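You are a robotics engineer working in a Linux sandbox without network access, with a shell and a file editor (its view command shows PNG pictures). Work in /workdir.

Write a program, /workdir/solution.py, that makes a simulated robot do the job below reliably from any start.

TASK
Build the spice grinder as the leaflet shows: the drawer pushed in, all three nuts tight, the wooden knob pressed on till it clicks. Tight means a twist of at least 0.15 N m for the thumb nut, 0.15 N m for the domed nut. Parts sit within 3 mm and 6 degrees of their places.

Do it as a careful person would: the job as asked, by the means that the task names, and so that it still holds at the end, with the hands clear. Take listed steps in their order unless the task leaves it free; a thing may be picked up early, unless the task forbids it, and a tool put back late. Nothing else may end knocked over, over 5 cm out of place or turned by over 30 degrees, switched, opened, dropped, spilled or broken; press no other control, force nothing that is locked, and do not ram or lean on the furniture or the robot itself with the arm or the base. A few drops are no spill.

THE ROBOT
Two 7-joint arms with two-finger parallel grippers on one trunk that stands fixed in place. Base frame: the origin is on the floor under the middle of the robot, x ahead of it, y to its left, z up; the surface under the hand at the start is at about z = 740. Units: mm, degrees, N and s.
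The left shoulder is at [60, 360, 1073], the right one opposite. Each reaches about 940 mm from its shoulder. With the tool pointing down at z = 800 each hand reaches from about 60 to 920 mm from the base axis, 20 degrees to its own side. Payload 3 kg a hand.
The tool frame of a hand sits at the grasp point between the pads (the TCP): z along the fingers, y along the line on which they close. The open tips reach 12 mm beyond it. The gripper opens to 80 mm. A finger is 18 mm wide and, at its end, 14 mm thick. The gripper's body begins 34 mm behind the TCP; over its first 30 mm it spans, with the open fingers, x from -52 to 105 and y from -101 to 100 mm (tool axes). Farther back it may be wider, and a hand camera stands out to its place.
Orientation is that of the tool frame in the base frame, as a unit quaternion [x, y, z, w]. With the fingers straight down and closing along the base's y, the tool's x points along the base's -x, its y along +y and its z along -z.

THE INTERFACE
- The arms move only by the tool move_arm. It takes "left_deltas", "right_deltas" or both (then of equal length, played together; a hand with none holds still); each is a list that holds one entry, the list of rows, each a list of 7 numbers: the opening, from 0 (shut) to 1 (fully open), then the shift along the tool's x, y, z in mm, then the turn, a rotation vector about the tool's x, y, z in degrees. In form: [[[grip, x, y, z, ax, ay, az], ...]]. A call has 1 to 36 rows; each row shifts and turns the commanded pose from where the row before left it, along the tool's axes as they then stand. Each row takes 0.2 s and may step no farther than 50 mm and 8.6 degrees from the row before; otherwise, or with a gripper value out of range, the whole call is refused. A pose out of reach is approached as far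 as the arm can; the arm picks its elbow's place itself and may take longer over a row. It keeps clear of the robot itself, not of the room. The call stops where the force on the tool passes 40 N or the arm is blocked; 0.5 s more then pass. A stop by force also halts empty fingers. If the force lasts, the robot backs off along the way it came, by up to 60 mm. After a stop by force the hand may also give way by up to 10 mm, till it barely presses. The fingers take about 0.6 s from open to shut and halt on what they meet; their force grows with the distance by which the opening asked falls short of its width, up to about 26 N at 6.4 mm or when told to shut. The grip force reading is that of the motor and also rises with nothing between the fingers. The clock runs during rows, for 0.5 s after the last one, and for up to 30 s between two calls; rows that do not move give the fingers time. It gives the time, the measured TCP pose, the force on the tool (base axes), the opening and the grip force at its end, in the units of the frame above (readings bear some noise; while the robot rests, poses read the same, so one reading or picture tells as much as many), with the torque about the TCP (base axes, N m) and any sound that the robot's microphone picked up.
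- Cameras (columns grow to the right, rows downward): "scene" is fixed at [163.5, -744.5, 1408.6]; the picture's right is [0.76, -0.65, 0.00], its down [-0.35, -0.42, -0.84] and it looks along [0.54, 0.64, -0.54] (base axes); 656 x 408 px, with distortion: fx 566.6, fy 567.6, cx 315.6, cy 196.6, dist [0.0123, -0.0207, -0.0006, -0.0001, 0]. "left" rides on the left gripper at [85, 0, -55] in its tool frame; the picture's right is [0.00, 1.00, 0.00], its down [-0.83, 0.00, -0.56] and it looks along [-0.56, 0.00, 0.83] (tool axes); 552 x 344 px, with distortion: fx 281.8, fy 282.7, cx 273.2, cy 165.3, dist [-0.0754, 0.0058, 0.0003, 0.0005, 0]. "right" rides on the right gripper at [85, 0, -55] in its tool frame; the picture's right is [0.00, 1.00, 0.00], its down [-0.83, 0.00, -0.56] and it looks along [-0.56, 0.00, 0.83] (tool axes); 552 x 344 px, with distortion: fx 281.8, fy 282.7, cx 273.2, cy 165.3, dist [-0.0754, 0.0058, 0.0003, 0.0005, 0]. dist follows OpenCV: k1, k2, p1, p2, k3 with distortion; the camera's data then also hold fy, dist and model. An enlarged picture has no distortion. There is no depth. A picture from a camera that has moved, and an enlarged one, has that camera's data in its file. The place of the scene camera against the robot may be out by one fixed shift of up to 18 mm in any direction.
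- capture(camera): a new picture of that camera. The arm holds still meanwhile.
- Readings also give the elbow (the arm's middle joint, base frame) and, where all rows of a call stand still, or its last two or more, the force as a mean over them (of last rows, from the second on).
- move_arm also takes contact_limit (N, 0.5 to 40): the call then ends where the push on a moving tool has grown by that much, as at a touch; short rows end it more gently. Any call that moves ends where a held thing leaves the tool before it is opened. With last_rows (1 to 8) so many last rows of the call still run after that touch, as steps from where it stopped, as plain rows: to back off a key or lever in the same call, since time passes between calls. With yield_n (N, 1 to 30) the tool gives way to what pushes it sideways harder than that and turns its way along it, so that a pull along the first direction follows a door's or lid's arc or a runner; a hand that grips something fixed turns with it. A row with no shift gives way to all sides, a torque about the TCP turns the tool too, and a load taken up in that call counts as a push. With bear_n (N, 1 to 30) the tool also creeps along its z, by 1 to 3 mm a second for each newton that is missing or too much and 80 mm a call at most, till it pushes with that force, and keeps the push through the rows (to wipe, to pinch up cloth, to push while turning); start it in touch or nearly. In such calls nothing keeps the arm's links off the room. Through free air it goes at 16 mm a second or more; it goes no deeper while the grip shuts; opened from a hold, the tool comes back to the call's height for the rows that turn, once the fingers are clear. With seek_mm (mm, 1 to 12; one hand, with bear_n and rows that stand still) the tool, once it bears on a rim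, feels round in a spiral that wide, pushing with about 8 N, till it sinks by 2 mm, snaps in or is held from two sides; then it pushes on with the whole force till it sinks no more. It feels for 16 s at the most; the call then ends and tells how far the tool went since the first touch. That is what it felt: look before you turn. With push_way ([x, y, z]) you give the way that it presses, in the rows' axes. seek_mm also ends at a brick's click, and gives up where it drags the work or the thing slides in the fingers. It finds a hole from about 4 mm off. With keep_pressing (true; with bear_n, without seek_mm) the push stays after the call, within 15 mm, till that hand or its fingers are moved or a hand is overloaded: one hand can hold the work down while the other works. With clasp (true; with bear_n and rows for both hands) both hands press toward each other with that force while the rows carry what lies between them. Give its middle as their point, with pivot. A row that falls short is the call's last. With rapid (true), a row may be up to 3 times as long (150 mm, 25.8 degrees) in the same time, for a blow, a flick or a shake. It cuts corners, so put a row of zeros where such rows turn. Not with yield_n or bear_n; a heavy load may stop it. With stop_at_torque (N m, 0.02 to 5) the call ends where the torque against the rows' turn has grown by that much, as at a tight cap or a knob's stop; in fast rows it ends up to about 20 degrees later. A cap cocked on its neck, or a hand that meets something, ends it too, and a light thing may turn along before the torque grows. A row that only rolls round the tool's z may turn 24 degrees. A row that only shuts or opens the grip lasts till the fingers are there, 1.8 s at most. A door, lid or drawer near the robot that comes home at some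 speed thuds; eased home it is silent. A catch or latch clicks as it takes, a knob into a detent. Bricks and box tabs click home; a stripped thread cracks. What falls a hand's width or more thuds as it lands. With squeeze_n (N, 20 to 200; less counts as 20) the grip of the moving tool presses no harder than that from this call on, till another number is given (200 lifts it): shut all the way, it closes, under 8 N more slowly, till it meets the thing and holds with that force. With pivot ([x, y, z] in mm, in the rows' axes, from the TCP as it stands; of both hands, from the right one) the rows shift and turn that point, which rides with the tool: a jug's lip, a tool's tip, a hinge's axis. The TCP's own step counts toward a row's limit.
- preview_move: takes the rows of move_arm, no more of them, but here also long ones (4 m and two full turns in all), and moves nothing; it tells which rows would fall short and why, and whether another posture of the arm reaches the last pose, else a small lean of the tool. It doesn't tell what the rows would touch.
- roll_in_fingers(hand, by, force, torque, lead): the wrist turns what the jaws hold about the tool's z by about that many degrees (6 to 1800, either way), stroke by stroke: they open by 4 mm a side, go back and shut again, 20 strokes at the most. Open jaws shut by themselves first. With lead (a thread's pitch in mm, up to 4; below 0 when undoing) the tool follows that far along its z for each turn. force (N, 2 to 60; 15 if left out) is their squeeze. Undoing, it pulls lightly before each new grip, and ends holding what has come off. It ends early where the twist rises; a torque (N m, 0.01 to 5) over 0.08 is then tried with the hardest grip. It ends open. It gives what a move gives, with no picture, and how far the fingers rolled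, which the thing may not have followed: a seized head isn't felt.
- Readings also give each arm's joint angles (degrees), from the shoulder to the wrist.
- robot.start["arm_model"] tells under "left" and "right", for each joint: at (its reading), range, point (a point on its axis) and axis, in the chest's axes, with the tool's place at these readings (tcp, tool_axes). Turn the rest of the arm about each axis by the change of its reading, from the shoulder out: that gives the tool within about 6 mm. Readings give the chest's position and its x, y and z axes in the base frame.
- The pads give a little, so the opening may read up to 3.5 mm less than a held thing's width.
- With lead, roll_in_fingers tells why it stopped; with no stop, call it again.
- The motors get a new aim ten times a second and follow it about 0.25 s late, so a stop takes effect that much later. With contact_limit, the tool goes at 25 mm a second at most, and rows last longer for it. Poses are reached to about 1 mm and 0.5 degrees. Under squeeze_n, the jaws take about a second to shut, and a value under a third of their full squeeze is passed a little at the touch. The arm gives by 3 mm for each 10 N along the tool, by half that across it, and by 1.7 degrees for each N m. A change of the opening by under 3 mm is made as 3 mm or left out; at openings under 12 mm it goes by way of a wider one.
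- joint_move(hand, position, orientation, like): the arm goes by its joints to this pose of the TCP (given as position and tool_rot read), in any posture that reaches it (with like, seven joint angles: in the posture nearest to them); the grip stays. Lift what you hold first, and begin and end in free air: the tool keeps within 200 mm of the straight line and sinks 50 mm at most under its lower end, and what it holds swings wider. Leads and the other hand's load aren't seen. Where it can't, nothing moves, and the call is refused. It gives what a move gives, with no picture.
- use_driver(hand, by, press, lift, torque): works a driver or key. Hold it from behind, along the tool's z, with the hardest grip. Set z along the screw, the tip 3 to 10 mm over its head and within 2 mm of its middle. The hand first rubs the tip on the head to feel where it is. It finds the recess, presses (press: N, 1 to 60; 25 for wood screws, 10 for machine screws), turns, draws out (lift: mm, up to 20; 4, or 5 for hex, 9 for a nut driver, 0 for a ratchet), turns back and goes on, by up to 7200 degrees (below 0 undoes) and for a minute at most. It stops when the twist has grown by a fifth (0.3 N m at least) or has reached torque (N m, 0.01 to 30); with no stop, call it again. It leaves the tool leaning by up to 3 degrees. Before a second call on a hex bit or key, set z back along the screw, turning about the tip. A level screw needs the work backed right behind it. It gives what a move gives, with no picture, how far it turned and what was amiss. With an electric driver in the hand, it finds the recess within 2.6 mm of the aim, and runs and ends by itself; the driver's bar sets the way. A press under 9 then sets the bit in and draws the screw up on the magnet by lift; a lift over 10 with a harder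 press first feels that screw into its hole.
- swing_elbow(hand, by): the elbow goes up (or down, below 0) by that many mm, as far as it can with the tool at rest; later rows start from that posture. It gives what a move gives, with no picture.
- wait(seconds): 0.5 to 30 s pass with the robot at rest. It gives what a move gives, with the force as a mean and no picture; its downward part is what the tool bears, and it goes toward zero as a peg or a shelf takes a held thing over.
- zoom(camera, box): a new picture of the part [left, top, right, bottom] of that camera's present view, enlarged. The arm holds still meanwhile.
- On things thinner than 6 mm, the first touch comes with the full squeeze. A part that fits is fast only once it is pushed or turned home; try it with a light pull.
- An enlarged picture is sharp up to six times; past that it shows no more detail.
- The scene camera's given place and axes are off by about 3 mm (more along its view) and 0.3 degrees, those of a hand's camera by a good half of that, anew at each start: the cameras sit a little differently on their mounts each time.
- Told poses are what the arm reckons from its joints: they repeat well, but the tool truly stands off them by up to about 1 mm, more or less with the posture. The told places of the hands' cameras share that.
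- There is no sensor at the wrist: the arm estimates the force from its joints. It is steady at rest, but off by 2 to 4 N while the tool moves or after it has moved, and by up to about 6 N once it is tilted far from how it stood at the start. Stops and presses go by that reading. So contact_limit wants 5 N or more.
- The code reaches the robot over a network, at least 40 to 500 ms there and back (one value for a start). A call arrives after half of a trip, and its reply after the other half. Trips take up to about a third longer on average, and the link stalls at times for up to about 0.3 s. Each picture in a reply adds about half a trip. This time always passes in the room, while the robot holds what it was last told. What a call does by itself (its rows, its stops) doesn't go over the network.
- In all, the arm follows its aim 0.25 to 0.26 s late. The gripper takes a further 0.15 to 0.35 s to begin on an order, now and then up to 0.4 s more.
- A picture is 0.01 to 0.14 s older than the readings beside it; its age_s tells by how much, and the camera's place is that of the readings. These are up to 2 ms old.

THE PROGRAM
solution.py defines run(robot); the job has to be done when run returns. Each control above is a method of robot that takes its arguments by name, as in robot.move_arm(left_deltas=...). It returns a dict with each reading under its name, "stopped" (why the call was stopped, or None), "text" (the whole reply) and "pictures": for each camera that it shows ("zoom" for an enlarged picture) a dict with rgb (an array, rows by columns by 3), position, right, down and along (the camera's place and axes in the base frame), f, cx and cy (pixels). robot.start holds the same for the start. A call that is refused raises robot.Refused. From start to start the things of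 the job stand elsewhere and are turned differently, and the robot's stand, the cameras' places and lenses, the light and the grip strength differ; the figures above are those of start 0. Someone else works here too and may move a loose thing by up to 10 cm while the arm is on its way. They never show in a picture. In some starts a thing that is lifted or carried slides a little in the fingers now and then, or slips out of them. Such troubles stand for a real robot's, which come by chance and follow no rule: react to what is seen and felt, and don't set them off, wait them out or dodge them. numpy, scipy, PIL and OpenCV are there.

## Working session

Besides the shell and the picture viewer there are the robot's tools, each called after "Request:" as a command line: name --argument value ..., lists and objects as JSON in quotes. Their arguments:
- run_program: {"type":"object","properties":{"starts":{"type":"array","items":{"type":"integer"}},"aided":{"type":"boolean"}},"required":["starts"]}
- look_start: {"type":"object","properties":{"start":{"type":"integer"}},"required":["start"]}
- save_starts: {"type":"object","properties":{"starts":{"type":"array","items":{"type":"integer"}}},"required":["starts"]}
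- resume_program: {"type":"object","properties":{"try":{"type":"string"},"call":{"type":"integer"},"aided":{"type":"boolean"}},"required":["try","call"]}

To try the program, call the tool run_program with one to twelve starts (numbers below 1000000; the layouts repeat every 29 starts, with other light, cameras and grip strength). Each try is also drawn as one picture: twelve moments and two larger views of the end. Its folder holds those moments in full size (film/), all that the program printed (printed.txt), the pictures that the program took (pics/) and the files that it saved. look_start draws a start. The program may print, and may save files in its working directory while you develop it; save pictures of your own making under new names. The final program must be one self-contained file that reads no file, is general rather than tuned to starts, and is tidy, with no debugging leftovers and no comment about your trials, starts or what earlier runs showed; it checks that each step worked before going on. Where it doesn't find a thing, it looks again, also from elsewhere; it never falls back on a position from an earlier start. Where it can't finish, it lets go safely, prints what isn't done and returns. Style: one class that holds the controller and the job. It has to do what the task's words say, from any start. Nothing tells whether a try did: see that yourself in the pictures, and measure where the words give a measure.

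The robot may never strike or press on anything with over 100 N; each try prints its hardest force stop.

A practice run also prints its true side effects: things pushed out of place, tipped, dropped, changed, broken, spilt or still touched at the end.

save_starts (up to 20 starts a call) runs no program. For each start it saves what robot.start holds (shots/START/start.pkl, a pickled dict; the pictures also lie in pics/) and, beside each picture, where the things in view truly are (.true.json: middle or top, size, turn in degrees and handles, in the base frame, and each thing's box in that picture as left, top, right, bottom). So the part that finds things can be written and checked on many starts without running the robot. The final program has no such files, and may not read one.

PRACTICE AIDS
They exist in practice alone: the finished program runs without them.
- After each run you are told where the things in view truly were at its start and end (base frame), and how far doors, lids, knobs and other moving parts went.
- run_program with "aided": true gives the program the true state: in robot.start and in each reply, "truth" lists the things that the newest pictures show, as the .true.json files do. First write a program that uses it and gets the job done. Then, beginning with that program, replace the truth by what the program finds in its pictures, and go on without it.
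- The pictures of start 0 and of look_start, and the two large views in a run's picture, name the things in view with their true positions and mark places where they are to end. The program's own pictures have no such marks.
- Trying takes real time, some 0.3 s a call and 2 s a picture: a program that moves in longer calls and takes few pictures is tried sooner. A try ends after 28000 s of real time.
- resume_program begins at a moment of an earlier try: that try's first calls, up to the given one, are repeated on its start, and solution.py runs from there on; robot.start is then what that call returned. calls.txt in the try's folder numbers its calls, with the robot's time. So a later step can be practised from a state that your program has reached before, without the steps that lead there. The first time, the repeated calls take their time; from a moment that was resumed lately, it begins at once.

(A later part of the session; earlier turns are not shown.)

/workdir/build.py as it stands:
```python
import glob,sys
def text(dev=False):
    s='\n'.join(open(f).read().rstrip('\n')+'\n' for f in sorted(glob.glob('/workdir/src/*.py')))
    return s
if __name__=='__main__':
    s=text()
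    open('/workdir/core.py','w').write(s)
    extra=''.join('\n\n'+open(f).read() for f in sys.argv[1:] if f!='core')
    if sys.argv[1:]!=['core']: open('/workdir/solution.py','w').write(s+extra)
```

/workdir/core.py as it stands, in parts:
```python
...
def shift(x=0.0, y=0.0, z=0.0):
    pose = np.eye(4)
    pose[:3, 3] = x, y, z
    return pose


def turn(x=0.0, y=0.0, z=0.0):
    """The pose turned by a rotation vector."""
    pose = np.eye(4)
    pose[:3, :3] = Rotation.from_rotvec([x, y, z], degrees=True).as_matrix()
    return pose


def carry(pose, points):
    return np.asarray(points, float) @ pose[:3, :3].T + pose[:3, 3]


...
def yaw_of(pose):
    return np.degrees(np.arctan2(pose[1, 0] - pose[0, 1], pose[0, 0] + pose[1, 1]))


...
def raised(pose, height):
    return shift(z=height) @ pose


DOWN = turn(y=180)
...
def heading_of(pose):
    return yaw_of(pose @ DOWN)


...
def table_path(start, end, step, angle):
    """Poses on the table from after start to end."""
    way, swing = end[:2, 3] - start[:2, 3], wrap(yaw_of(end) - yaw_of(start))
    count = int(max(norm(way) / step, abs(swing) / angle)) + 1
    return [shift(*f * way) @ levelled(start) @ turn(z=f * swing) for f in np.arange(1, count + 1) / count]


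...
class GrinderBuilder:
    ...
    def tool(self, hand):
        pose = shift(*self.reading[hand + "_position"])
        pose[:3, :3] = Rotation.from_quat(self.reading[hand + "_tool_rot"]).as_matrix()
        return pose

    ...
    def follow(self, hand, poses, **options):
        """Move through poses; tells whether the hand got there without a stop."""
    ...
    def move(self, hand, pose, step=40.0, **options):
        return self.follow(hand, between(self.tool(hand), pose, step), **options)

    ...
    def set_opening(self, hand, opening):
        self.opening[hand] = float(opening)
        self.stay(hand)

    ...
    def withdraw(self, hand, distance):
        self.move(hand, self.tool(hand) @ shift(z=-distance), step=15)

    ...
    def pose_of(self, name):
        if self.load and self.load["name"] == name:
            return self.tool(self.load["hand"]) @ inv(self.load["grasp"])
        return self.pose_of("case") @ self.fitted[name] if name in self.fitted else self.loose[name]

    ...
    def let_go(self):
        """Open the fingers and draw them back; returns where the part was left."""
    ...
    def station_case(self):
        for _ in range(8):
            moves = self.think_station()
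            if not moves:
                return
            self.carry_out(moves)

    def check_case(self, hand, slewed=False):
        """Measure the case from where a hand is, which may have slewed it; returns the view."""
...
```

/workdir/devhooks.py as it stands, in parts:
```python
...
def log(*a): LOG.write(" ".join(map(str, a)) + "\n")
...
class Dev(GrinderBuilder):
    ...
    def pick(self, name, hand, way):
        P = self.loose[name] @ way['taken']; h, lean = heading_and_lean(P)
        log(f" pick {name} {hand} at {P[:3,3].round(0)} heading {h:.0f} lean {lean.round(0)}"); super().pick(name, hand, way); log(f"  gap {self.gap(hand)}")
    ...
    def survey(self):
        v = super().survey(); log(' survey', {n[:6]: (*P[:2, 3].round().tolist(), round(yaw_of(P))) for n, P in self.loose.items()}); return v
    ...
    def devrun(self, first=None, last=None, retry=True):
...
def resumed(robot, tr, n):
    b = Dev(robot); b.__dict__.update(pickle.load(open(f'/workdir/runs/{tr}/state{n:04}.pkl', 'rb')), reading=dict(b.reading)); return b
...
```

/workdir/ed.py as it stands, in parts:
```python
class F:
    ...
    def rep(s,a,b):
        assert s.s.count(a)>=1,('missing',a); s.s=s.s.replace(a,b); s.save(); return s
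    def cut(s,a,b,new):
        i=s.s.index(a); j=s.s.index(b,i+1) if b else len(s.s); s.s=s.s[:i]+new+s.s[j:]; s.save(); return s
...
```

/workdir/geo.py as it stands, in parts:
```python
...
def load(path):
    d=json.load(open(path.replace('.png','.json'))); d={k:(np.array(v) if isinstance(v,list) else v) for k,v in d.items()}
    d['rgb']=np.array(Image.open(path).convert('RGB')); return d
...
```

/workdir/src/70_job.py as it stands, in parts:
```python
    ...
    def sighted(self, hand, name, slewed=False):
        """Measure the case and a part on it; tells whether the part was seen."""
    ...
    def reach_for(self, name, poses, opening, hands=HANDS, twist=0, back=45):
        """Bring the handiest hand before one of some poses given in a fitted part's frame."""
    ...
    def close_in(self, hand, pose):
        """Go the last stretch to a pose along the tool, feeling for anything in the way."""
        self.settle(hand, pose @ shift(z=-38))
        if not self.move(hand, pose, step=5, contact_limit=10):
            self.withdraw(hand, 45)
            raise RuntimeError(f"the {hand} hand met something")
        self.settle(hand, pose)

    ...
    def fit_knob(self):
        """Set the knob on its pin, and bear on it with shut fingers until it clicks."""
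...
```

```bash
cd /workdir; grep -E "^F|held|after|sighted" runs/053_start60/log.txt | cut -c1-420 | sed 's/\.0//g'
```

```text
  sighted crank True [  2.15  -0.46 151.6 ] y0.32 t34
F [0, -4.6, 2.4] [668.5  48.  915.3] [6682  498 914.88] 25.3
held -3 r case [669, 46, 813] t0 y-88; g ring [669, 47, 821] t0 y161;  shaft [669, 47, 862] t1 y83;  crank [671, 5, 904] t1 y-88; ed nut [669, 48, 909] t1 y-43; n knob [672, -39, 920] t1 y-138
after -3 r case [669, 46, 813] t0 y-88; g ring [669, 46, 821] t0 y161;  shaft [669, 45, 862] t1 y83;  crank [670, 1, 902] t1 y-88; ed nut [669, 44, 909] t1 y-44; n knob [672, -44, 916] t1 y-138
  sighted crank True [  1.5   -0.61 151.74] y0.68 t2.34
  sighted crank True [  1.75  -1.1  151.53] y0.61 t2.47
F [-0.3, -3.6, 3.1] [668.8  48.9 914.5] [668.92  49.64 914.82] 25.5
held -4 r case [669, 46, 813] t0 y-88; g ring [669, 46, 821] t0 y161;  shaft [669, 47, 862] t2 y83;  crank [670, 6, 905] t2 y-88; ed nut [668, 49, 909] t2 y-43; n knob [672, -39, 922] t2 y-138
after -4 r case [669, 46, 813] t0 y-88; g ring [669, 46, 821] t0 y161;  shaft [669, 45, 861] t1 y83;  crank [670, 1, 903] t1 y-88; ed nut [669, 44, 909] t1 y-44; n knob [672, -44, 917] t1 y-138
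  sighted crank True [  1.36  -1.19 151.5 ] y0.98 t2.12
  sighted crank True [  1.44  -13 151.54] y0.89 t27
F [-0.5, -2.5, 2.1] [669.   49.3 914.9] [668.81  50.48 914.55] 25.5
held -5 r case [669, 46, 813] t0 y-88; g ring [669, 45, 821] t0 y161;  shaft [669, 47, 862] t3 y83;  crank [670, 6, 905] t3 y-88; ed nut [669, 49, 909] t3 y-43; n knob [672, -38, 923] t3 y-138
after -5 r case [669, 46, 813] t0 y-88; g ring [669, 45, 821] t0 y161;  shaft [669, 45, 861] t1 y83;  crank [670, 1, 902] t1 y-88; ed nut [669, 44, 909] t1 y-44; n knob [671, -44, 917] t1 y-138
  sighted crank True [  1.39  -0.77 151.52] y0.74 t2.39
```

```bash
cd /workdir && for s in 47 58 61; do echo "--- $s"; sed -n '/pick case/,/held up/p' runs/050_start$s/log.txt | sed 's/moved(tool)/mv/; s/  */ /g' | cut -c1-260 | head -14; done; echo; for s in 30 33 43 46 48 63 64 65; do echo "--- $s"; grep -A6 "pick case" runs/050_start$s/log.txt | grep -E "pick|gap [0-9.]*$|slide" | tr '\n' ' ' | cut -c1-330; echo; done; sed -n 60,194p src/25_holds.py
```

```text
--- 47
 pick case left at [457. 129. 823.] heading -122 lean [0. 0. 0.]
 see #18 case: OK q0.82 c0.51 [491.68 107.17 740.62] y-122.16 t0.16 mv [-0.11 -0.09 -0.62] [-0.05 -0.15 -0.16] true-err [0.73 0.37 1.12] yaw -122.0 tilt 0
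 #20 53s l {'contact_limit': 10} p[457.3, 128.3, 823.1] F[1.4, -0.1, 0.3] gap 52.0 
 gap 42.8
 slide [580. 60. 740.] y-105.00 t0.00
 #22 56s l {} p[466.7, 121.5, 823.1] F[2.5, -1.3, -0.1] gap 42.8 stopped in row 4 (left hand): the force on the tool passed its limit at 40 N (the readings 
 see #25 case: OK q0.77 c0.51 [502.02 101.34 740.6 ] y-120.13 t0.15 mv [ 0.13 0.25 -0.57] [-0.16 -0.19 0.02] true-err [1.04 0.52 1.1 ] yaw -120.0 tilt 0
!! case: the case was held up on its way
 pick case left at [537. 80. 823.] heading -120 lean [0. 0. 0.]
 see #46 case: OK q0.83 c0.41 [501.62 101.07 740.19] y-120.17 t0.18 mv [ 0.06 -0.21 -0.19] [-0.15 -0.11 -0.01] true-err [0.53 0.28 0.69] yaw -120.0 tilt 0
 #49 104s l {'contact_limit': 10} p[536.7, 79.8, 824.2] F[0.8, 0.7, 2.1] gap 51.8 
 gap 42.8
 slide [580. 60. 740.] y-105.00 t0.00
 see #55 case: OK q0.74 c0.49 [577.96 61.19 739.94] y-105.06 t0.23 mv [-0.6 0.16 0.06] [-0.27 -0.55 0.34] true-err [0.86 0.47 0.44] yaw -105.0 tilt 0
--- 58
 pick case left at [687. 61. 823.] heading -113 lean [ 0. -0. 0.]
 see #33 case: OK q0.79 c0.54 [725.43 45.39 739.57] y66.63 t0.04 mv [0.84 0.49 0.42] [0.03 0.03 0.07] true-err [-0.55 0.33 0.07] yaw 67.0 tilt 0
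 #35 75s l {'contact_limit': 10} p[688.9, 61.5, 823.8] F[1.2, -0.5, 0.4] gap 51.5 
 gap 42.9
 slide [680. 20. 740.] y-150.00 t0.00
 #38 81s l {} p[676.4, 39.2, 824.7] F[0.8, 2.8, -2.0] gap 43.7 stopped in row 13 (left hand): the force on the tool passed its limit at 40 N (the reading 
 see #41 case: OK q0.71 c0.63 [716.8 42.24 738.53] y87.90 t0.09 mv [1.23 0.14 2.6 ] [-0.24 0.15 4.99] true-err [-1.19 1.13 -0.97] yaw 88.0 tilt 0
!! case: the case was held up on its way
 pick case left at [757. 39. 823.] heading -92 lean [-0. 0. -0.]
 see #62 case: OK q0.78 c0.50 [716.78 40.75 738.97] y87.69 t0.16 mv [-0.17 0.33 1.03] [0.05 0.15 0.1 ] true-err [-1.17 -0.44 -0.53] yaw 88.0 tilt 0
 #64 130s l {'contact_limit': 10} p[757.2, 38.4, 823.6] F[0.8, 0.3, 2.2] gap 51.7 
 gap 42.8
 slide [680. 20. 740.] y-150.00 t0.00
 see #71 case: OK q0.66 c0.63 [680.02 17.39 738.31] y-163.18 t0.19 mv [ 1.32 -1.78 3.95] [ 0.15 -0.11 13.3 ] true-err [-1.77 -0.49 -1.19] yaw -163.0 tilt 0
--- 61
 pick case right at [ 731. -135. 823.] heading 165 lean [0. 0. 0.]
 see #34 case: OK q0.76 c0.39 [743.12 -94.32 740.2 ] y-14.95 t0.06 mv [ 1.06 -1.66 -0.2 ] [ 0.06 -0.01 0.25] true-err [0.11 0.6 0.7 ] yaw -15.0 tilt 0
 #36 80s r {'contact_limit': 10} p[733.6, -133.7, 823.2] F[-0.4, -1.2, 0.1] gap 52.1 
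 gap 42.9
 slide [700. -20. 740.] y-150.00 t0.00
 #42 88s r {} p[707.5, -109.5, 824.7] F[-4.5, -2.6, 0.3] gap 42.9 stopped in row 13 (right hand): the force on the tool passed its limit at 40 N (the readin 
 see #45 case: OK q0.68 c0.54 [734.32 -79.01 739.44] y-39.63 t0.03 mv [-0.46 0.59 1.3 ] [-0.18 -0.17 -1.69] true-err [ 0.28 1. -0.06] yaw -39.0 tilt 0
!! case: the case was held up on its way
 pick case right at [ 708. -111. 823.] heading -39 lean [0. 0. 0.]
 see #66 case: OK q0.83 c0.52 [734.02 -78.61 740.09] y-39.35 t0.03 mv [ 0.54 1.27 -0.09] [ 0.03 -0.02 -0.08] true-err [0.02 1.43 0.59] yaw -39.0 tilt 0
 #68 131s r {'contact_limit': 10} p[708.3, -110.2, 822.8] F[0.2, 0.1, 0.0] gap 52.1 
 gap 42.9
 slide [700. 20. 740.] y-30.00 t0.00
 see #73 case: OK q0.70 c0.64 [700.95 16.23 739.67] y-31.14 t0.09 mv [-0.1 -0.23 -0.13] [-0.38 -0.1 0.42] true-err [-0.16 0.28 0.17] yaw -31.0 tilt 0

--- 30
 pick case left at [668.  25. 823.] heading -96 lean [-0. -0.  0.]   gap 42.9  slide [600.  20. 740.] y-105.00 t0.00 

--- 33
 pick case left at [811.  24. 826.] heading -24 lean [  0. -20.   0.]   gap 44.2  slide [680.  60. 740.] y-90.00 t0.00 

--- 43
 pick case left at [712.  47. 823.] heading -81 lean [-0.  0. -0.]   gap 42.8  slide [680.  20. 740.] y-120.00 t0.00 

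--- 46
 pick case left at [701.  48. 823.] heading -90 lean [-0.  0. -0.]   gap 42.7  slide [700.  20. 740.] y-150.00 t0.00 

--- 48
 pick case right at [641.  18. 823.] heading 79 lean [ 0. -0.  0.]   gap 42.8  slide [640.   0. 740.] y-150.00 t0.00 

--- 63
 pick case left at [459.  54. 823.] heading 7 lean [-0.  0.  0.]   gap 42.8  slide [560. 100. 740.] y-60.00 t0.00 

--- 64
 pick case left at [524.  92. 823.] heading -1 lean [-0.  0. -0.]   gap 42.8  slide [560.  60. 740.] y-120.00 t0.00 

--- 65
 pick case left at [776. 144. 823.] heading 9 lean [0. 0. 0.]   gap 42.8  slide [700. 100. 740.] y0.00 t0.00 

    around, both_ways = range(0, 360, 15), (0, 180)
    if name in ROUND_HOLDS:
        height, width, _ = ROUND_HOLDS[name]
        return [(shift(z=height) @ turn(z=a) @ DOWN, width, True) for a in around]
    if name == "hopper":
        return [(turn(z=a) @ shift(0, 42.8, 36.5) @ turn(x=-30.5) @ turn(z=b) @ DOWN, 3.6, True)
                for a in around for b in both_ways]
    if name == "case":
        return [(shift(0, y, 83.3) @ turn(z=a) @ DOWN, 42.8, True)
                for y in (-40.7, 40.7) for a in both_ways]
    if name == "drawer":
        sides = [(shift(x, y, 36) @ turn(z=a) @ DOWN, 5, (y, a) == (-22, 90))
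                 for x in (-38.8, 38.8) for y in (-22, 40) for a in (90, -90)]
        ends = [(shift(0, y, z) @ turn(z=a) @ DOWN, width, False)
                for y, z, width in ((-40, 46, 8), (59.5, 36, 5)) for a in both_ways]
        return sides + ends
    if name == "bridge":
        return [(shift(x, 0, 14.3) @ turn(z=a) @ DOWN, 27.5, abs(x) == 29)
                for x in (-29, 29, 0, -56, 56) for a in both_ways]
    arm = [(shift(x, 0, 13.7) @ turn(z=a) @ DOWN, 15.5 if x else 22, x == 0)
           for x in (0, 24, 46, 68) for a in both_ways]
    return arm + [(shift(THROW, 0, 25) @ turn(z=a) @ DOWN, 8.4, False) for a in around[::2]]


def holds(name, pose, purpose):
    """The ways to take a part as it lies, in order to "fit", "move" or merely "fetch" it."""
    tipped, ways = is_tipped(pose), []
    if tipped and is_round(name) and purpose != "fit":
        spin = np.degrees(np.arctan2(-pose[2, 1], -pose[2, 0]))
        across = holds_across(name, round(tilt_of(pose)), round(pose[2, 3], 1), purpose == "move")
        ways += [dict(way, taken=turn(z=spin) @ way["taken"]) for way in across]
    if purpose != "fetch" and not (tipped and (purpose == "fit" or name in ROUND_HOLDS)):
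        lie = turn(z=-yaw_of(pose)) @ shift(*-pose[:2, 3]) @ pose if tilt_of(pose) > 3 else on_table(0, 0)
        ways += holds_as_it_lies(name, tuple(lie.round(4).flat), purpose == "fit")
    return ways


def fits_round(name, grasp, opening):
    """Whether an open hand has room for a part."""
    return min(clearances(PALM, [grasp], cloud(name)) - 3,
               clearances(finger_solids(opening), [grasp], cloud(name))) > 0


@functools.cache
def holds_as_it_lies(name, lie, for_fitting):
    """The basic holds, and ones that lean away from them to reach farther."""
    pose, tips = np.reshape(lie, (4, 4)), finger_solids(0)
    tipped = is_tipped(pose)
    pitches = (0,) if for_fitting else range(-50, 51, 10)
    limit, pivot, lift, widening = (0, 0, 0, 0) if for_fitting or is_round(name) else ROLLS[name]
    found = []
    for (basic, width, fits), pitch, roll in itertools.product(
            basic_holds(name), pitches, range(-limit, limit + 1, 6)):
        grasp, width = basic @ turn(y=pitch), width + widening * abs(roll)
        opening = min(80, width + (9 if name == "case" else 17))
        if for_fitting and not fits or tipped and (pose @ grasp)[2, 2] > -0.6:
            continue
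        upright, leaning = lowest(tips, [pose @ basic, pose @ grasp])
        grasp = inv(pose) @ raised(pose @ grasp, max(0, (1.8 if tipped else upright) - leaning))
        taken = raised(grasp, lift * abs(roll)) @ shift(z=pivot) @ turn(x=roll) @ shift(z=-pivot)
        if fits_round(name, taken, opening):
            found.append(dict(grasp=grasp, taken=taken, width=width, opening=opening,
                              least=max(width - 4, width / 2),
                              cost=abs(pitch) / 5 + abs(roll) + 4 * (not fits)))
    return found


@functools.cache
def holds_across(name, tilt, height, square):
    """Holds on a round part that is tipped about its y.

    Square ones span a diameter, and can stand the part up by leaning the other way. In any
    other the part may shift as the jaws shut, so those serve only to bring it nearer.
    """
    pose, found = shift(z=height) @ turn(y=tilt), []
    band = shift(*carry(pose, (0, 0, ROUND_HOLDS[name][2] if name in ROUND_HOLDS else 1)))
    headings = (0, 180) if square else range(0, 360, 30)
    for heading, lean in itertools.product(headings, range(-50, 51, 10)):
        tool = band @ turn(z=heading) @ DOWN @ turn(y=lean) @ shift(z=-4)
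        grasp = inv(pose) @ raised(tool, max(0, 1.8 - lowest(finger_solids(0), [tool])[0]))
        x, y, z = carry(inv(grasp), cloud(name)).T
        span = y[(np.abs(x) < 9) & (z < 12)]
        grasp, width = grasp @ shift(y=(span.min() + span.max()) / 2), round(np.ptp(span)) - 0.5
        if width < 66 and fits_round(name, grasp, min(80, width + 17)):
            found += [dict(grasp=grasp, taken=turn(z=spin) @ grasp, width=width, opening=min(80, width + 17),
                           least=width - 4 if square else 6, cost=abs(lean) / 5)
                      for spin in (range(0, 360, 30) if tilt > 173 and square else (0,))]
    return found


def better_tilts(name, pose):
    """Tilts at which to let go of a part, so that it settles more nearly upright than it lies."""
    return {rest + share * leeway for rest, leeway in TILTS[name].items() for share in (0, 0.5, 1)
            if rest < tilt_of(pose) - 20}


def settled(name, pose):
    """How a part that is let go in a pose, tipped about its y, comes to lie."""
    if not is_round(name) or tilt_of(pose) < 1:
        return pose
    rest = max(tilt for tilt in TILTS[name] if tilt < tilt_of(pose) + 8)
    lie = pose @ turn(y=rest - tilt_of(pose))
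    return raised(lie, TABLE_Z - carry(lie, cloud(name))[:, 2].min() if rest else TABLE_Z - lie[2, 3])


def resting(name, tilt):
    """The pose of a round part that lies with its middle over the origin, tipped by tilt."""
    x, _, z = carry(turn(y=tilt), cloud(name)).T
    return shift(-(x.min() + x.max()) / 2, 0, -z.min()) @ turn(y=tilt) if tilt else np.eye(4)


def grounded(name, pose):
    """A measured pose made level, and set on the table, where it nearly is so."""
    pose = levelled(pose) if tilt_of(pose) < 3 else pose
    bottom = carry(pose, cloud(name))[:, 2].min() if tilt_of(pose) > 1 else pose[2, 3]
    return raised(pose, TABLE_Z - bottom) if bottom < TABLE_Z + 3.5 else pose


def lies(name):
    """The ways in which a thing may lie at the origin, the usual first, each with its turns."""
    if name == "leaflet":
        return [(np.eye(4), range(-114, -65, 3))]
    if is_round(name):
        step = 8 if name == "shaft" else 20
        return [(resting(name, tilt), range(0, 360 if tilt % 180 else 1, step)) for tilt in TILTS[name]]
    heights = (10, 0) if name == "bridge" else (0,)
    return [(shift(z=z), range(0, 180 if name in ("bridge", "rest") else 360, 8)) for z in heights]


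@functools.cache
def cloud(name):
    """Points all over a part, to keep clear of."""
    spacing = {"leaflet": 10, "case": 6, "drawer": 5}.get(name, 3.5)
    return np.vstack([surface_points(solid, spacing) for solid in SOLIDS[name]])
```

```bash
cd /workdir && cat > e1.py <<'E'
class X(Dev):
    def slide(self,goal,lift,tag,step=6,**o):
        hand = self.load["hand"]; c0=self.loose['case']
        grasp = self.load["grasp"] = inv(self.loose["case"]) @ self.tool(hand)
        path = [raised(pose, lift) @ grasp for pose in [c0]*(lift>2)+table_path(self.loose["case"], goal, step, 2.5*step/6)]
        arrived = self.follow(hand, path + [raised(path[-1], -lift)],**o)
        st=self.reading['stopped']; want=self.pose_of('case')
        self.let_go(); self.check_case(hand, slewed=True); e=inv(want)@self.loose['case']
        log('SLIDE',tag,lift,step,o,arrived,(st or '')[:22],len(path),e[:2,3].round(1),round(yaw_of(e),1))
    def carry_out(self,moves):
        for name, hand, way, goal in moves:
            if name!='case':
                super().carry_out([(name,hand,way,goal)]); continue
            start=self.loose['case']
            for lift,step,o in ((2,6,{}),(0,6,{}),(1,6,{}),(4,6,{}),(7,6,{}),(2,3,{})):
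                for g,tag in ((goal,'to'),(start,'fro')):
                    self.pick(name,hand,way); self.slide(g,lift,tag,step,**o)
            raise KeyboardInterrupt
def run(robot):
    b=X(robot); b.survey()
    try: b.station_case()
    except KeyboardInterrupt: pass
    except Exception: log(traceback.format_exc()[-500:])
E
python build.py devhooks.py e1.py; grep -n "def between" -A22 src/*.py; grep -n "def table_path" -A10 src/*.py
```

```text
src/50_arm.py:85:def between(start, end, step=45.0, long_way=False, via=()):
src/50_arm.py-86-    """Poses from after start to end: straight on, turning about the vertical and leaning."""
src/50_arm.py-87-    (heading, lean), (last_heading, last_lean) = heading_and_lean(start), heading_and_lean(end)
src/50_arm.py-88-    swing = wrap(last_heading - heading)
src/50_arm.py-89-    swing -= 360 * np.sign(swing) * long_way
src/50_arm.py-90-    corners = np.array([start[:3, 3], *via, end[:3, 3]])
src/50_arm.py-91-    gone = np.r_[0, np.cumsum(norm(np.diff(corners, axis=0), axis=1) + 1e-6)]
src/50_arm.py-92-    count = int(max(gone[-1] / step, (abs(swing) + norm(last_lean - lean)) / 8)) + 1
src/50_arm.py-93-    shares = np.arange(1, count + 1) / count
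src/50_arm.py-94-    poses = np.tile(np.eye(4), (count, 1, 1))
src/50_arm.py-95-    poses[:, :3, 3] = np.transpose([np.interp(shares * gone[-1], gone, axis) for axis in corners.T])
src/50_arm.py-96-    poses[:, :3, :3] = (Rotation.from_rotvec(np.outer(heading + shares * swing, UP), degrees=True)
src/50_arm.py-97-                        * Rotation.from_matrix(DOWN[:3, :3])
src/50_arm.py-98-                        * Rotation.from_rotvec(lean + np.outer(shares, last_lean - lean), degrees=True)
src/50_arm.py-99-                        ).as_matrix()
src/50_arm.py-100-    return list(poses)
src/50_arm.py-101-
src/50_arm.py-102-
src/50_arm.py-103-def at_height(pose, height):
src/50_arm.py-104-    return raised(pose, height - pose[2, 3])
src/50_arm.py-105-
src/50_arm.py-106-
src/50_arm.py-107-def map_cells(points):
src/50_arm.py:127:def table_path(start, end, step, angle):
src/50_arm.py-128-    """Poses on the table from after start to end."""
src/50_arm.py-129-    way, swing = end[:2, 3] - start[:2, 3], wrap(yaw_of(end) - yaw_of(start))
src/50_arm.py-130-    count = int(max(norm(way) / step, abs(swing) / angle)) + 1
src/50_arm.py-131-    return [shift(*f * way) @ levelled(start) @ turn(z=f * swing) for f in np.arange(1, count + 1) / count]
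src/50_arm.py-132-
src/50_arm.py-133-
src/50_arm.py-134-def swept(solids, distance):
src/50_arm.py-135-    """The room that a hand's solids take up as it comes in along the tool."""
src/50_arm.py-136-    return [dict(solid, low=solid["low"] - distance * UP) for solid in solids]
src/50_arm.py-137-
```

Request:
run_program --starts '[47,58,61,64]' --aided true

```text
start 47: the program ran to its end; ended at 73 s after 36 calls; force stops 0; side effects: none; picture: runs/054_start47/film.png
truly, at the start (base frame, mm): spice grinder case middle [491.0, 107.0, 813.0], turned -122.0 degrees; grinder drawer middle [742.0, 33.0, 762.0], turned -172.0 degrees; grinding ring middle [847.0, 277.0, 751.0], turned -16.0 degrees; cone shaft middle [775.0, 184.0, 791.0], turned -130.0 degrees; copper hopper middle [590.0, 321.0, 761.0], turned 146.0 degrees; iron bridge middle [743.0, -159.0, 754.0], turned -90.0 degrees; white bushing middle [857.0, 40.0, 747.0], turned -61.0 degrees; notched collar middle [776.0, -276.0, 744.0], turned 161.0 degrees; red crank middle [640.0, -323.0, 752.0], turned 81.0 degrees; thumb nut middle [557.0, -160.0, 747.0], turned 70.0 degrees; thumb nut middle [506.0, -68.0, 747.0], turned 174.0 degrees; domed nut middle [580.0, -292.0, 749.0], turned 73.0 degrees; wooden knob middle [477.0, -174.0, 754.0], turned 92.0 degrees; grinder parts rest middle [715.0, -159.0, 745.0], turned -90.0 degrees; leaflet middle [980.0, -278.0, 873.0], turned -92.0 degrees
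truly, at the end (base frame, mm): spice grinder case middle [576.0, 59.0, 813.0], turned -106.0 degrees; grinder drawer middle [742.0, 33.0, 762.0], turned -172.0 degrees; grinding ring middle [847.0, 277.0, 751.0], turned -16.0 degrees; cone shaft middle [775.0, 184.0, 791.0], turned -130.0 degrees; copper hopper middle [590.0, 321.0, 761.0], turned 146.0 degrees; iron bridge middle [743.0, -159.0, 754.0], turned -90.0 degrees; white bushing middle [857.0, 40.0, 747.0], turned -61.0 degrees; notched collar middle [776.0, -276.0, 744.0], turned 161.0 degrees; red crank middle [640.0, -323.0, 752.0], turned 81.0 degrees; thumb nut middle [557.0, -160.0, 747.0], turned 70.0 degrees; thumb nut middle [506.0, -68.0, 747.0], turned 174.0 degrees; domed nut middle [580.0, -292.0, 749.0], turned 73.0 degrees; wooden knob middle [477.0, -174.0, 754.0], turned 92.0 degrees; grinder parts rest middle [715.0, -159.0, 745.0], turned -90.0 degrees

start 58: the program ran to its end; ended at 410 s after 197 calls; force stops 0; side effects: none; picture: runs/054_start58/film.png
truly, at the start (base frame, mm): spice grinder case middle [726.0, 45.0, 813.0], turned 67.0 degrees; grinder drawer middle [537.0, 155.0, 762.0], turned -121.0 degrees; grinding ring middle [503.0, 7.0, 751.0], turned -130.0 degrees; cone shaft middle [743.0, 229.0, 791.0], turned -116.0 degrees; copper hopper middle [515.0, 315.0, 761.0], turned 106.0 degrees; iron bridge middle [758.0, -214.0, 754.0], turned -84.0 degrees; white bushing middle [811.0, -135.0, 747.0], turned -85.0 degrees; notched collar middle [528.0, -116.0, 744.0], turned 111.0 degrees; red crank middle [574.0, -134.0, 758.0], turned 7.0 degrees; thumb nut middle [526.0, -266.0, 747.0], turned 1.0 degrees; thumb nut middle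 [693.0, -366.0, 747.0], turned -23.0 degrees; domed nut middle [593.0, 26.0, 749.0], turned -48.0 degrees; wooden knob middle [417.0, -63.0, 754.0], turned 151.0 degrees; grinder parts rest middle [730.0, -217.0, 745.0], turned -84.0 degrees
truly, at the end (base frame, mm): spice grinder case middle [728.0, 43.0, 813.0], turned 78.0 degrees; grinder drawer middle [537.0, 155.0, 762.0], turned -121.0 degrees; grinding ring middle [503.0, 7.0, 751.0], turned -130.0 degrees; cone shaft middle [743.0, 229.0, 791.0], turned -116.0 degrees; copper hopper middle [515.0, 315.0, 761.0], turned 106.0 degrees; iron bridge middle [758.0, -214.0, 754.0], turned -84.0 degrees; white bushing middle [811.0, -135.0, 747.0], turned -85.0 degrees; notched collar middle [528.0, -116.0, 744.0], turned 111.0 degrees; red crank middle [574.0, -134.0, 758.0], turned 7.0 degrees; thumb nut middle [526.0, -266.0, 747.0], turned 1.0 degrees; thumb nut middle [693.0, -366.0, 747.0], turned -23.0 degrees; domed nut middle [440.0, -161.0, 749.0], turned -75.0 degrees; wooden knob middle [417.0, -63.0, 754.0], turned 151.0 degrees; grinder parts rest middle [730.0, -217.0, 745.0], turned -84.0 degrees

start 61: the program ran to its end; ended at 354 s after 194 calls; force stops 3, the hardest at 40 N; side effects: none; picture: runs/054_start61/film.png
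truly, at the start (base frame, mm): spice grinder case middle [743.0, -95.0, 813.0], turned -15.0 degrees; grinder drawer middle [527.0, 96.0, 762.0], turned 97.0 degrees; grinding ring middle [817.0, 58.0, 751.0], turned -45.0 degrees; cone shaft middle [768.0, 184.0, 791.0], turned -70.0 degrees; copper hopper middle [491.0, 254.0, 761.0], turned -151.0 degrees; iron bridge middle [746.0, -309.0, 754.0], turned -94.0 degrees; white bushing middle [523.0, -98.0, 747.0], turned 58.0 degrees; notched collar middle [506.0, -355.0, 744.0], turned -166.0 degrees; red crank middle [481.0, -3.0, 752.0], turned -170.0 degrees; thumb nut middle [564.0, -229.0, 747.0], turned 87.0 degrees; thumb nut middle [569.0, -46.0, 747.0], turned -72.0 degrees; domed nut middle [691.0, -219.0, 749.0], turned 96.0 degrees; wooden knob middle [584.0, -295.0, 754.0], turned -51.0 degrees; grinder parts rest middle [718.0, -307.0, 745.0], turned -94.0 degrees; leaflet middle [968.0, -311.0, 873.0], turned -89.0 degrees
truly, at the end (base frame, mm): spice grinder case middle [744.0, -95.0, 813.0], turned -22.0 degrees; grinder drawer middle [527.0, 96.0, 762.0], turned 97.0 degrees; grinding ring middle [741.0, 300.0, 751.0], turned -16.0 degrees; cone shaft middle [768.0, 184.0, 791.0], turned -70.0 degrees; copper hopper middle [491.0, 254.0, 761.0], turned -151.0 degrees; iron bridge middle [746.0, -309.0, 754.0], turned -94.0 degrees; white bushing middle [523.0, -98.0, 747.0], turned 58.0 degrees; notched collar middle [506.0, -355.0, 744.0], turned -166.0 degrees; red crank middle [481.0, -3.0, 752.0], turned -170.0 degrees; thumb nut middle [564.0, -229.0, 747.0], turned 87.0 degrees; thumb nut middle [569.0, -46.0, 747.0], turned -72.0 degrees; domed nut middle [691.0, -219.0, 749.0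], turned 96.0 degrees; wooden knob middle [584.0, -295.0, 754.0], turned -51.0 degrees; grinder parts rest middle [718.0, -307.0, 745.0], turned -94.0 degrees; leaflet middle [968.0, -311.0, 873.0], turned -89.0 degrees

start 64: the program ran to its end; ended at 49 s after 18 calls; force stops 0; side effects: none; picture: runs/054_start64/film.png
truly, at the start (base frame, mm): spice grinder case middle [526.0, 133.0, 813.0], turned 178.0 degrees; grinder drawer middle [889.0, 80.0, 762.0], turned -104.0 degrees; grinding ring middle [675.0, -63.0, 751.0], turned 136.0 degrees; cone shaft middle [722.0, 243.0, 791.0], turned -69.0 degrees; copper hopper middle [593.0, 352.0, 761.0], turned 9.0 degrees; iron bridge middle [775.0, -215.0, 754.0], turned -102.0 degrees; white bushing middle [782.0, 47.0, 747.0], turned -52.0 degrees; notched collar middle [590.0, -6.0, 744.0], turned -31.0 degrees; red crank middle [574.0, -164.0, 752.0], turned 55.0 degrees; thumb nut middle [603.0, -420.0, 747.0], turned -163.0 degrees; thumb nut middle [749.0, 98.0, 747.0], turned -175.0 degrees; domed nut middle [671.0, 16.0, 749.0], turned 79.0 degrees; wooden knob middle [638.0, -344.0, 754.0], turned 14.0 degrees; grinder parts rest middle [748.0, -209.0, 745.0], turned -102.0 degrees; leaflet middle [955.0, -241.0, 873.0], turned -86.0 degrees
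truly, at the end (base frame, mm): spice grinder case middle [526.0, 133.0, 813.0], turned 178.0 degrees; grinder drawer middle [889.0, 80.0, 762.0], turned -104.0 degrees; grinding ring middle [675.0, -63.0, 751.0], turned 136.0 degrees; cone shaft middle [722.0, 243.0, 791.0], turned -69.0 degrees; copper hopper middle [593.0, 352.0, 761.0], turned 9.0 degrees; iron bridge middle [775.0, -215.0, 754.0], turned -102.0 degrees; white bushing middle [782.0, 47.0, 747.0], turned -52.0 degrees; notched collar middle [512.0, 17.0, 745.0], turned -36.0 degrees; red crank middle [574.0, -164.0, 752.0], turned 55.0 degrees; thumb nut middle [603.0, -420.0, 747.0], turned -163.0 degrees; thumb nut middle [749.0, 98.0, 747.0], turned -175.0 degrees; domed nut middle [671.0, 16.0, 749.0], turned 79.0 degrees; wooden knob middle [638.0, -344.0, 754.0], turned 14.0 degrees; grinder parts rest middle [748.0, -209.0, 745.0], turned -102.0 degrees; leaflet middle [955.0, -241.0, 873.0], turned -86.0 degrees
```

```bash
cd /workdir; for d in runs/054*; do echo $d; grep -E "SLIDE|Error" $d/log.txt; done
```

```text
runs/054_start47
SLIDE to 2 6 {} True  17 [-0.6  0.1] 0.0
    raise RuntimeError(f"the {hand} hand met something")
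RuntimeError: the left hand met something
runs/054_start58
SLIDE to 2 6 {} True  58 [-0.6 -1.9] -11.3
SLIDE fro 2 6 {} True  53 [ 1.7 -1.5] 11.5
SLIDE to 0 6 {} True  53 [ 0.4 -2.1] -11.1
SLIDE fro 0 6 {} True  53 [ 0.5 -1.7] 10.9
SLIDE to 1 6 {} True  53 [-0.5 -0.9] -11.9
SLIDE fro 1 6 {} True  53 [ 0.9 -1.1] 11.6
SLIDE to 4 6 {} True  54 [-1.6 -1.1] -15.1
SLIDE fro 4 6 {} True  53 [ 0.7 -1.6] 10.9
SLIDE to 7 6 {} True  55 [-0.1 -1.7] -11.9
SLIDE fro 7 6 {} True  54 [ 1.2 -1.9] 12.2
SLIDE to 2 3 {} True  105 [-0.2 -2. ] -12.3
SLIDE fro 2 3 {} True  105 [ 1.7 -1.4] 10.7
runs/054_start61
SLIDE to 2 6 {} True  55 [0.  0.8] 7.9
SLIDE fro 2 6 {} True  51 [1.1 1. ] -7.3
SLIDE to 0 6 {} False stopped in row 10 (rig 52 [-1.   0.5] 2.3
SLIDE fro 0 6 {} False stopped in row 5 (righ 10 [0.8 0.3] -1.3
SLIDE to 1 6 {} False stopped in row 25 (rig 47 [-0.6  0.6] 4.2
SLIDE fro 1 6 {} True  29 [0.4 0.1] -4.8
SLIDE to 4 6 {} True  53 [-0.6 -0. ] 4.4
SLIDE fro 4 6 {} True  54 [0.9 0.4] -7.2
SLIDE to 7 6 {} True  53 [ 0.9 -0.9] 0.2
SLIDE fro 7 6 {} True  55 [-0.3 -0.2] -1.4
SLIDE to 2 3 {} True  107 [-0.4  0. ] 4.7
SLIDE fro 2 3 {} True  105 [0.9 1.1] -7.1
runs/054_start64
    raise RuntimeError(f"the {name} is not where it was")
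RuntimeError: the collar is not where it was
```

```bash
cd /workdir && sed 's/moved(tool)/mv/; s/  */ /g' runs/054_start47/log.txt | cut -c1-260 | sed -n 2,16p; grep -c "met something" runs/04[56]*/log.txt runs/050*/log.txt | grep -v ":0"
```

```text
 pick case left at [457. 129. 823.] heading -122 lean [0. 0. 0.]
 see #18 case: OK q0.82 c0.51 [491.51 107.06 740.38] y-122.07 t0.17 mv [-0.02 -0.11 -0.38] [-0.02 -0.17 -0.23] true-err [0.6 0.26 0.88] yaw -122.0 tilt 0
 #21 52s l {'contact_limit': 10} p[457.2, 128.2, 823.8] F[-0.1, 0.7, 1.9] gap 52.0 
 gap 42.8
 see #26 case: OK q0.74 c0.59 [577.05 59.65 740.63] y-105.59 t0.09 mv [ 0.58 0.11 -0.81] [-0.04 0.09 -0.01] true-err [0.97 0.75 1.13] yaw -106.0 tilt 0
SLIDE to 2 6 {} True 17 [-0.6 0.1] 0.0
 pick case left at [538. 71. 824.] heading -106 lean [-0. -0. 0.]
 see #30 case: OK q0.79 c0.53 [577.17 59.08 741.07] y-105.51 t0.24 mv [-0.52 0.27 -0.44] [-0.04 -0.16 -0.08] true-err [1.09 0.39 1.57] yaw -106.0 tilt 0
 #35 72s l {'contact_limit': 10} p[537.5, 70.7, 822.9] F[3.2, 1.5, 4.1] gap 51.8 stopped in row 8 (left hand): the force on the tool changed by as much as was asked; the c 
{hand} at {P[:3,3].round(0)} heading {h:.0f} lean {lean.round(0)}"); super().pick(name, hand, way); log(f" gap {self.gap(hand)}")
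 ~~~~~~~~~~~~^^^^^^^^^^^^^^^^^
 File "solution.py", line 1488, in pick
 self.close_in(hand, grasp)
 ~~~~~~~~~~~~~^^^^^^^^^^^^^
 File "solution.py", line 1969, in close_in
```

```bash
cd /workdir && python - <<'E'
from ed import F
F('70').rep('''        path = [raised(pose, 2) @ grasp for pose in table_path(self.loose["case"], goal, 6, 2.5)]
        arrived = self.follow(hand, path + [raised(path[-1], -2)])
''','''        path = [pose @ grasp for pose in [self.loose["case"], *table_path(self.loose["case"], goal, 6, 2.5)]]
        arrived = self.follow(hand, [raised(pose, 5) for pose in path] + [raised(path[-1], 2), path[-1]])
''').cut('    def swing_crank(self, tolerance):','    def fit_knob(self):','''    def turn_shaft(self, hand, grasp, angle):
        """Take the shaft by its nut and turn it. Later grips keep to the flats that this one met."""
        opening = self.opening[hand]
        self.close_in(hand, grasp)
        self.set_opening(hand, 0)
        self.move(hand, self.tool(hand) @ turn(z=-angle))
        self.set_opening(hand, opening)
        self.withdraw(hand, 45)
        self.fitted["crank"] = turn(z=angle) @ self.fitted["crank"]
        if not self.sighted(hand, "crank"):
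            raise RuntimeError("the crank is not seen")
        self.flats = (heading_of(inv(self.pose_of("crank")) @ self.tool(hand)) + 15) % 30 - 15

    def swing_crank(self, tolerance):
        """Turn the shaft until the crank points as the leaflet shows."""
        for _ in range(7):
            poses = [shift(z=26) @ turn(z=self.flats + a) @ DOWN for a in range(0, 360, 30)]
            hand, grasp = self.reach_for("crank", poses, 37, twist=min(70, abs(yaw_of(self.fitted["crank"]))))
            angle = np.clip(-yaw_of(self.fitted["crank"]), -70, 70)
            if abs(angle) < tolerance:
                return
            self.turn_shaft(hand, grasp, angle)
        if abs(yaw_of(self.fitted["crank"])) > tolerance + 1:
            raise RuntimeError("the crank does not point the right way")

    def right_shaft(self):
        """The knob's weight tips the shaft as far as the ring lets it: lever the ring across."""
        poses = [shift(z=26) @ turn(z=self.flats + a) @ DOWN for a in (90, 270)]
        hand, grasp = self.reach_for("crank", poses, 46)
        grasp[:3, 3] = carry(self.loose["case"], (0, 0, 176))
        pivot = self.loose["case"] @ shift(z=122)
        self.turn_shaft(hand, pivot @ turn(y=-4.5) @ inv(pivot) @ grasp, 0)

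''').rep('''            ("swing back", step''','''            ("right shaft", self.right_shaft),
            ("swing back", step''')
E
sed -n '/def turn_shaft/,/def fit_knob/p' src/70_job.py | head -5; grep -n "right shaft" src/70_job.py
cat > e1.py <<'E'
def run(robot):
    b=resumed(robot,'050_start60',589); b.devrun('right shaft')
E
python build.py devhooks.py e1.py
```

```text
    def turn_shaft(self, hand, grasp, angle):
        """Take the shaft by its nut and turn it. Later grips keep to the flats that this one met."""
        opening = self.opening[hand]
        self.close_in(hand, grasp)
        self.set_opening(hand, 0)
721:            ("right shaft", self.right_shaft),
```

Request:
resume_program --try "050_start60" --call 589 --aided true

```text
start 60: the program ran to its end; ended at 1639 s after 19 calls; force stops 0; side effects: none; picture: runs/055_start60/film.png
truly, at the start (base frame, mm): spice grinder case middle [669.0, 47.0, 813.0], turned -88.0 degrees; grinder drawer middle [835.0, 28.0, 762.0], turned -154.0 degrees; grinding ring middle [683.0, 218.0, 751.0], turned 140.0 degrees; cone shaft middle [776.0, 317.0, 791.0], turned -78.0 degrees; copper hopper middle [643.0, 406.0, 761.0], turned -63.0 degrees; iron bridge middle [758.0, -156.0, 754.0], turned -98.0 degrees; white bushing middle [442.0, 148.0, 747.0], turned -54.0 degrees; notched collar middle [514.0, -270.0, 744.0], turned -155.0 degrees; red crank middle [407.0, -100.0, 752.0], turned 118.0 degrees; thumb nut middle [486.0, 8.0, 747.0], turned 109.0 degrees; thumb nut middle [490.0, 91.0, 747.0], turned 153.0 degrees; domed nut middle [542.0, -12.0, 749.0], turned 172.0 degrees; wooden knob middle [599.0, -81.0, 754.0], turned -130.0 degrees; grinder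 parts rest middle [730.0, -152.0, 745.0], turned -98.0 degrees
truly, at the end (base frame, mm): spice grinder case middle [669.0, 46.0, 813.0], turned -88.0 degrees; grinder drawer middle [647.0, 46.0, 776.0], turned -88.0 degrees; grinding ring middle [668.0, 47.0, 821.0], turned 161.0 degrees; cone shaft middle [668.0, 45.0, 862.0], turned 83.0 degrees; copper hopper middle [668.0, 46.0, 843.0], turned -92.0 degrees; iron bridge middle [669.0, 46.0, 868.0], turned -88.0 degrees; notched collar middle [669.0, 44.0, 885.0], turned -142.0 degrees; red crank middle [671.0, 1.0, 902.0], turned -88.0 degrees; thumb nut middle [667.0, 106.0, 879.0], turned 93.0 degrees; thumb nut middle [671.0, -14.0, 879.0], turned 111.0 degrees; domed nut middle [669.0, 43.0, 909.0], turned -43.0 degrees; wooden knob middle [673.0, -45.0, 915.0], turned -138.0 degrees
```

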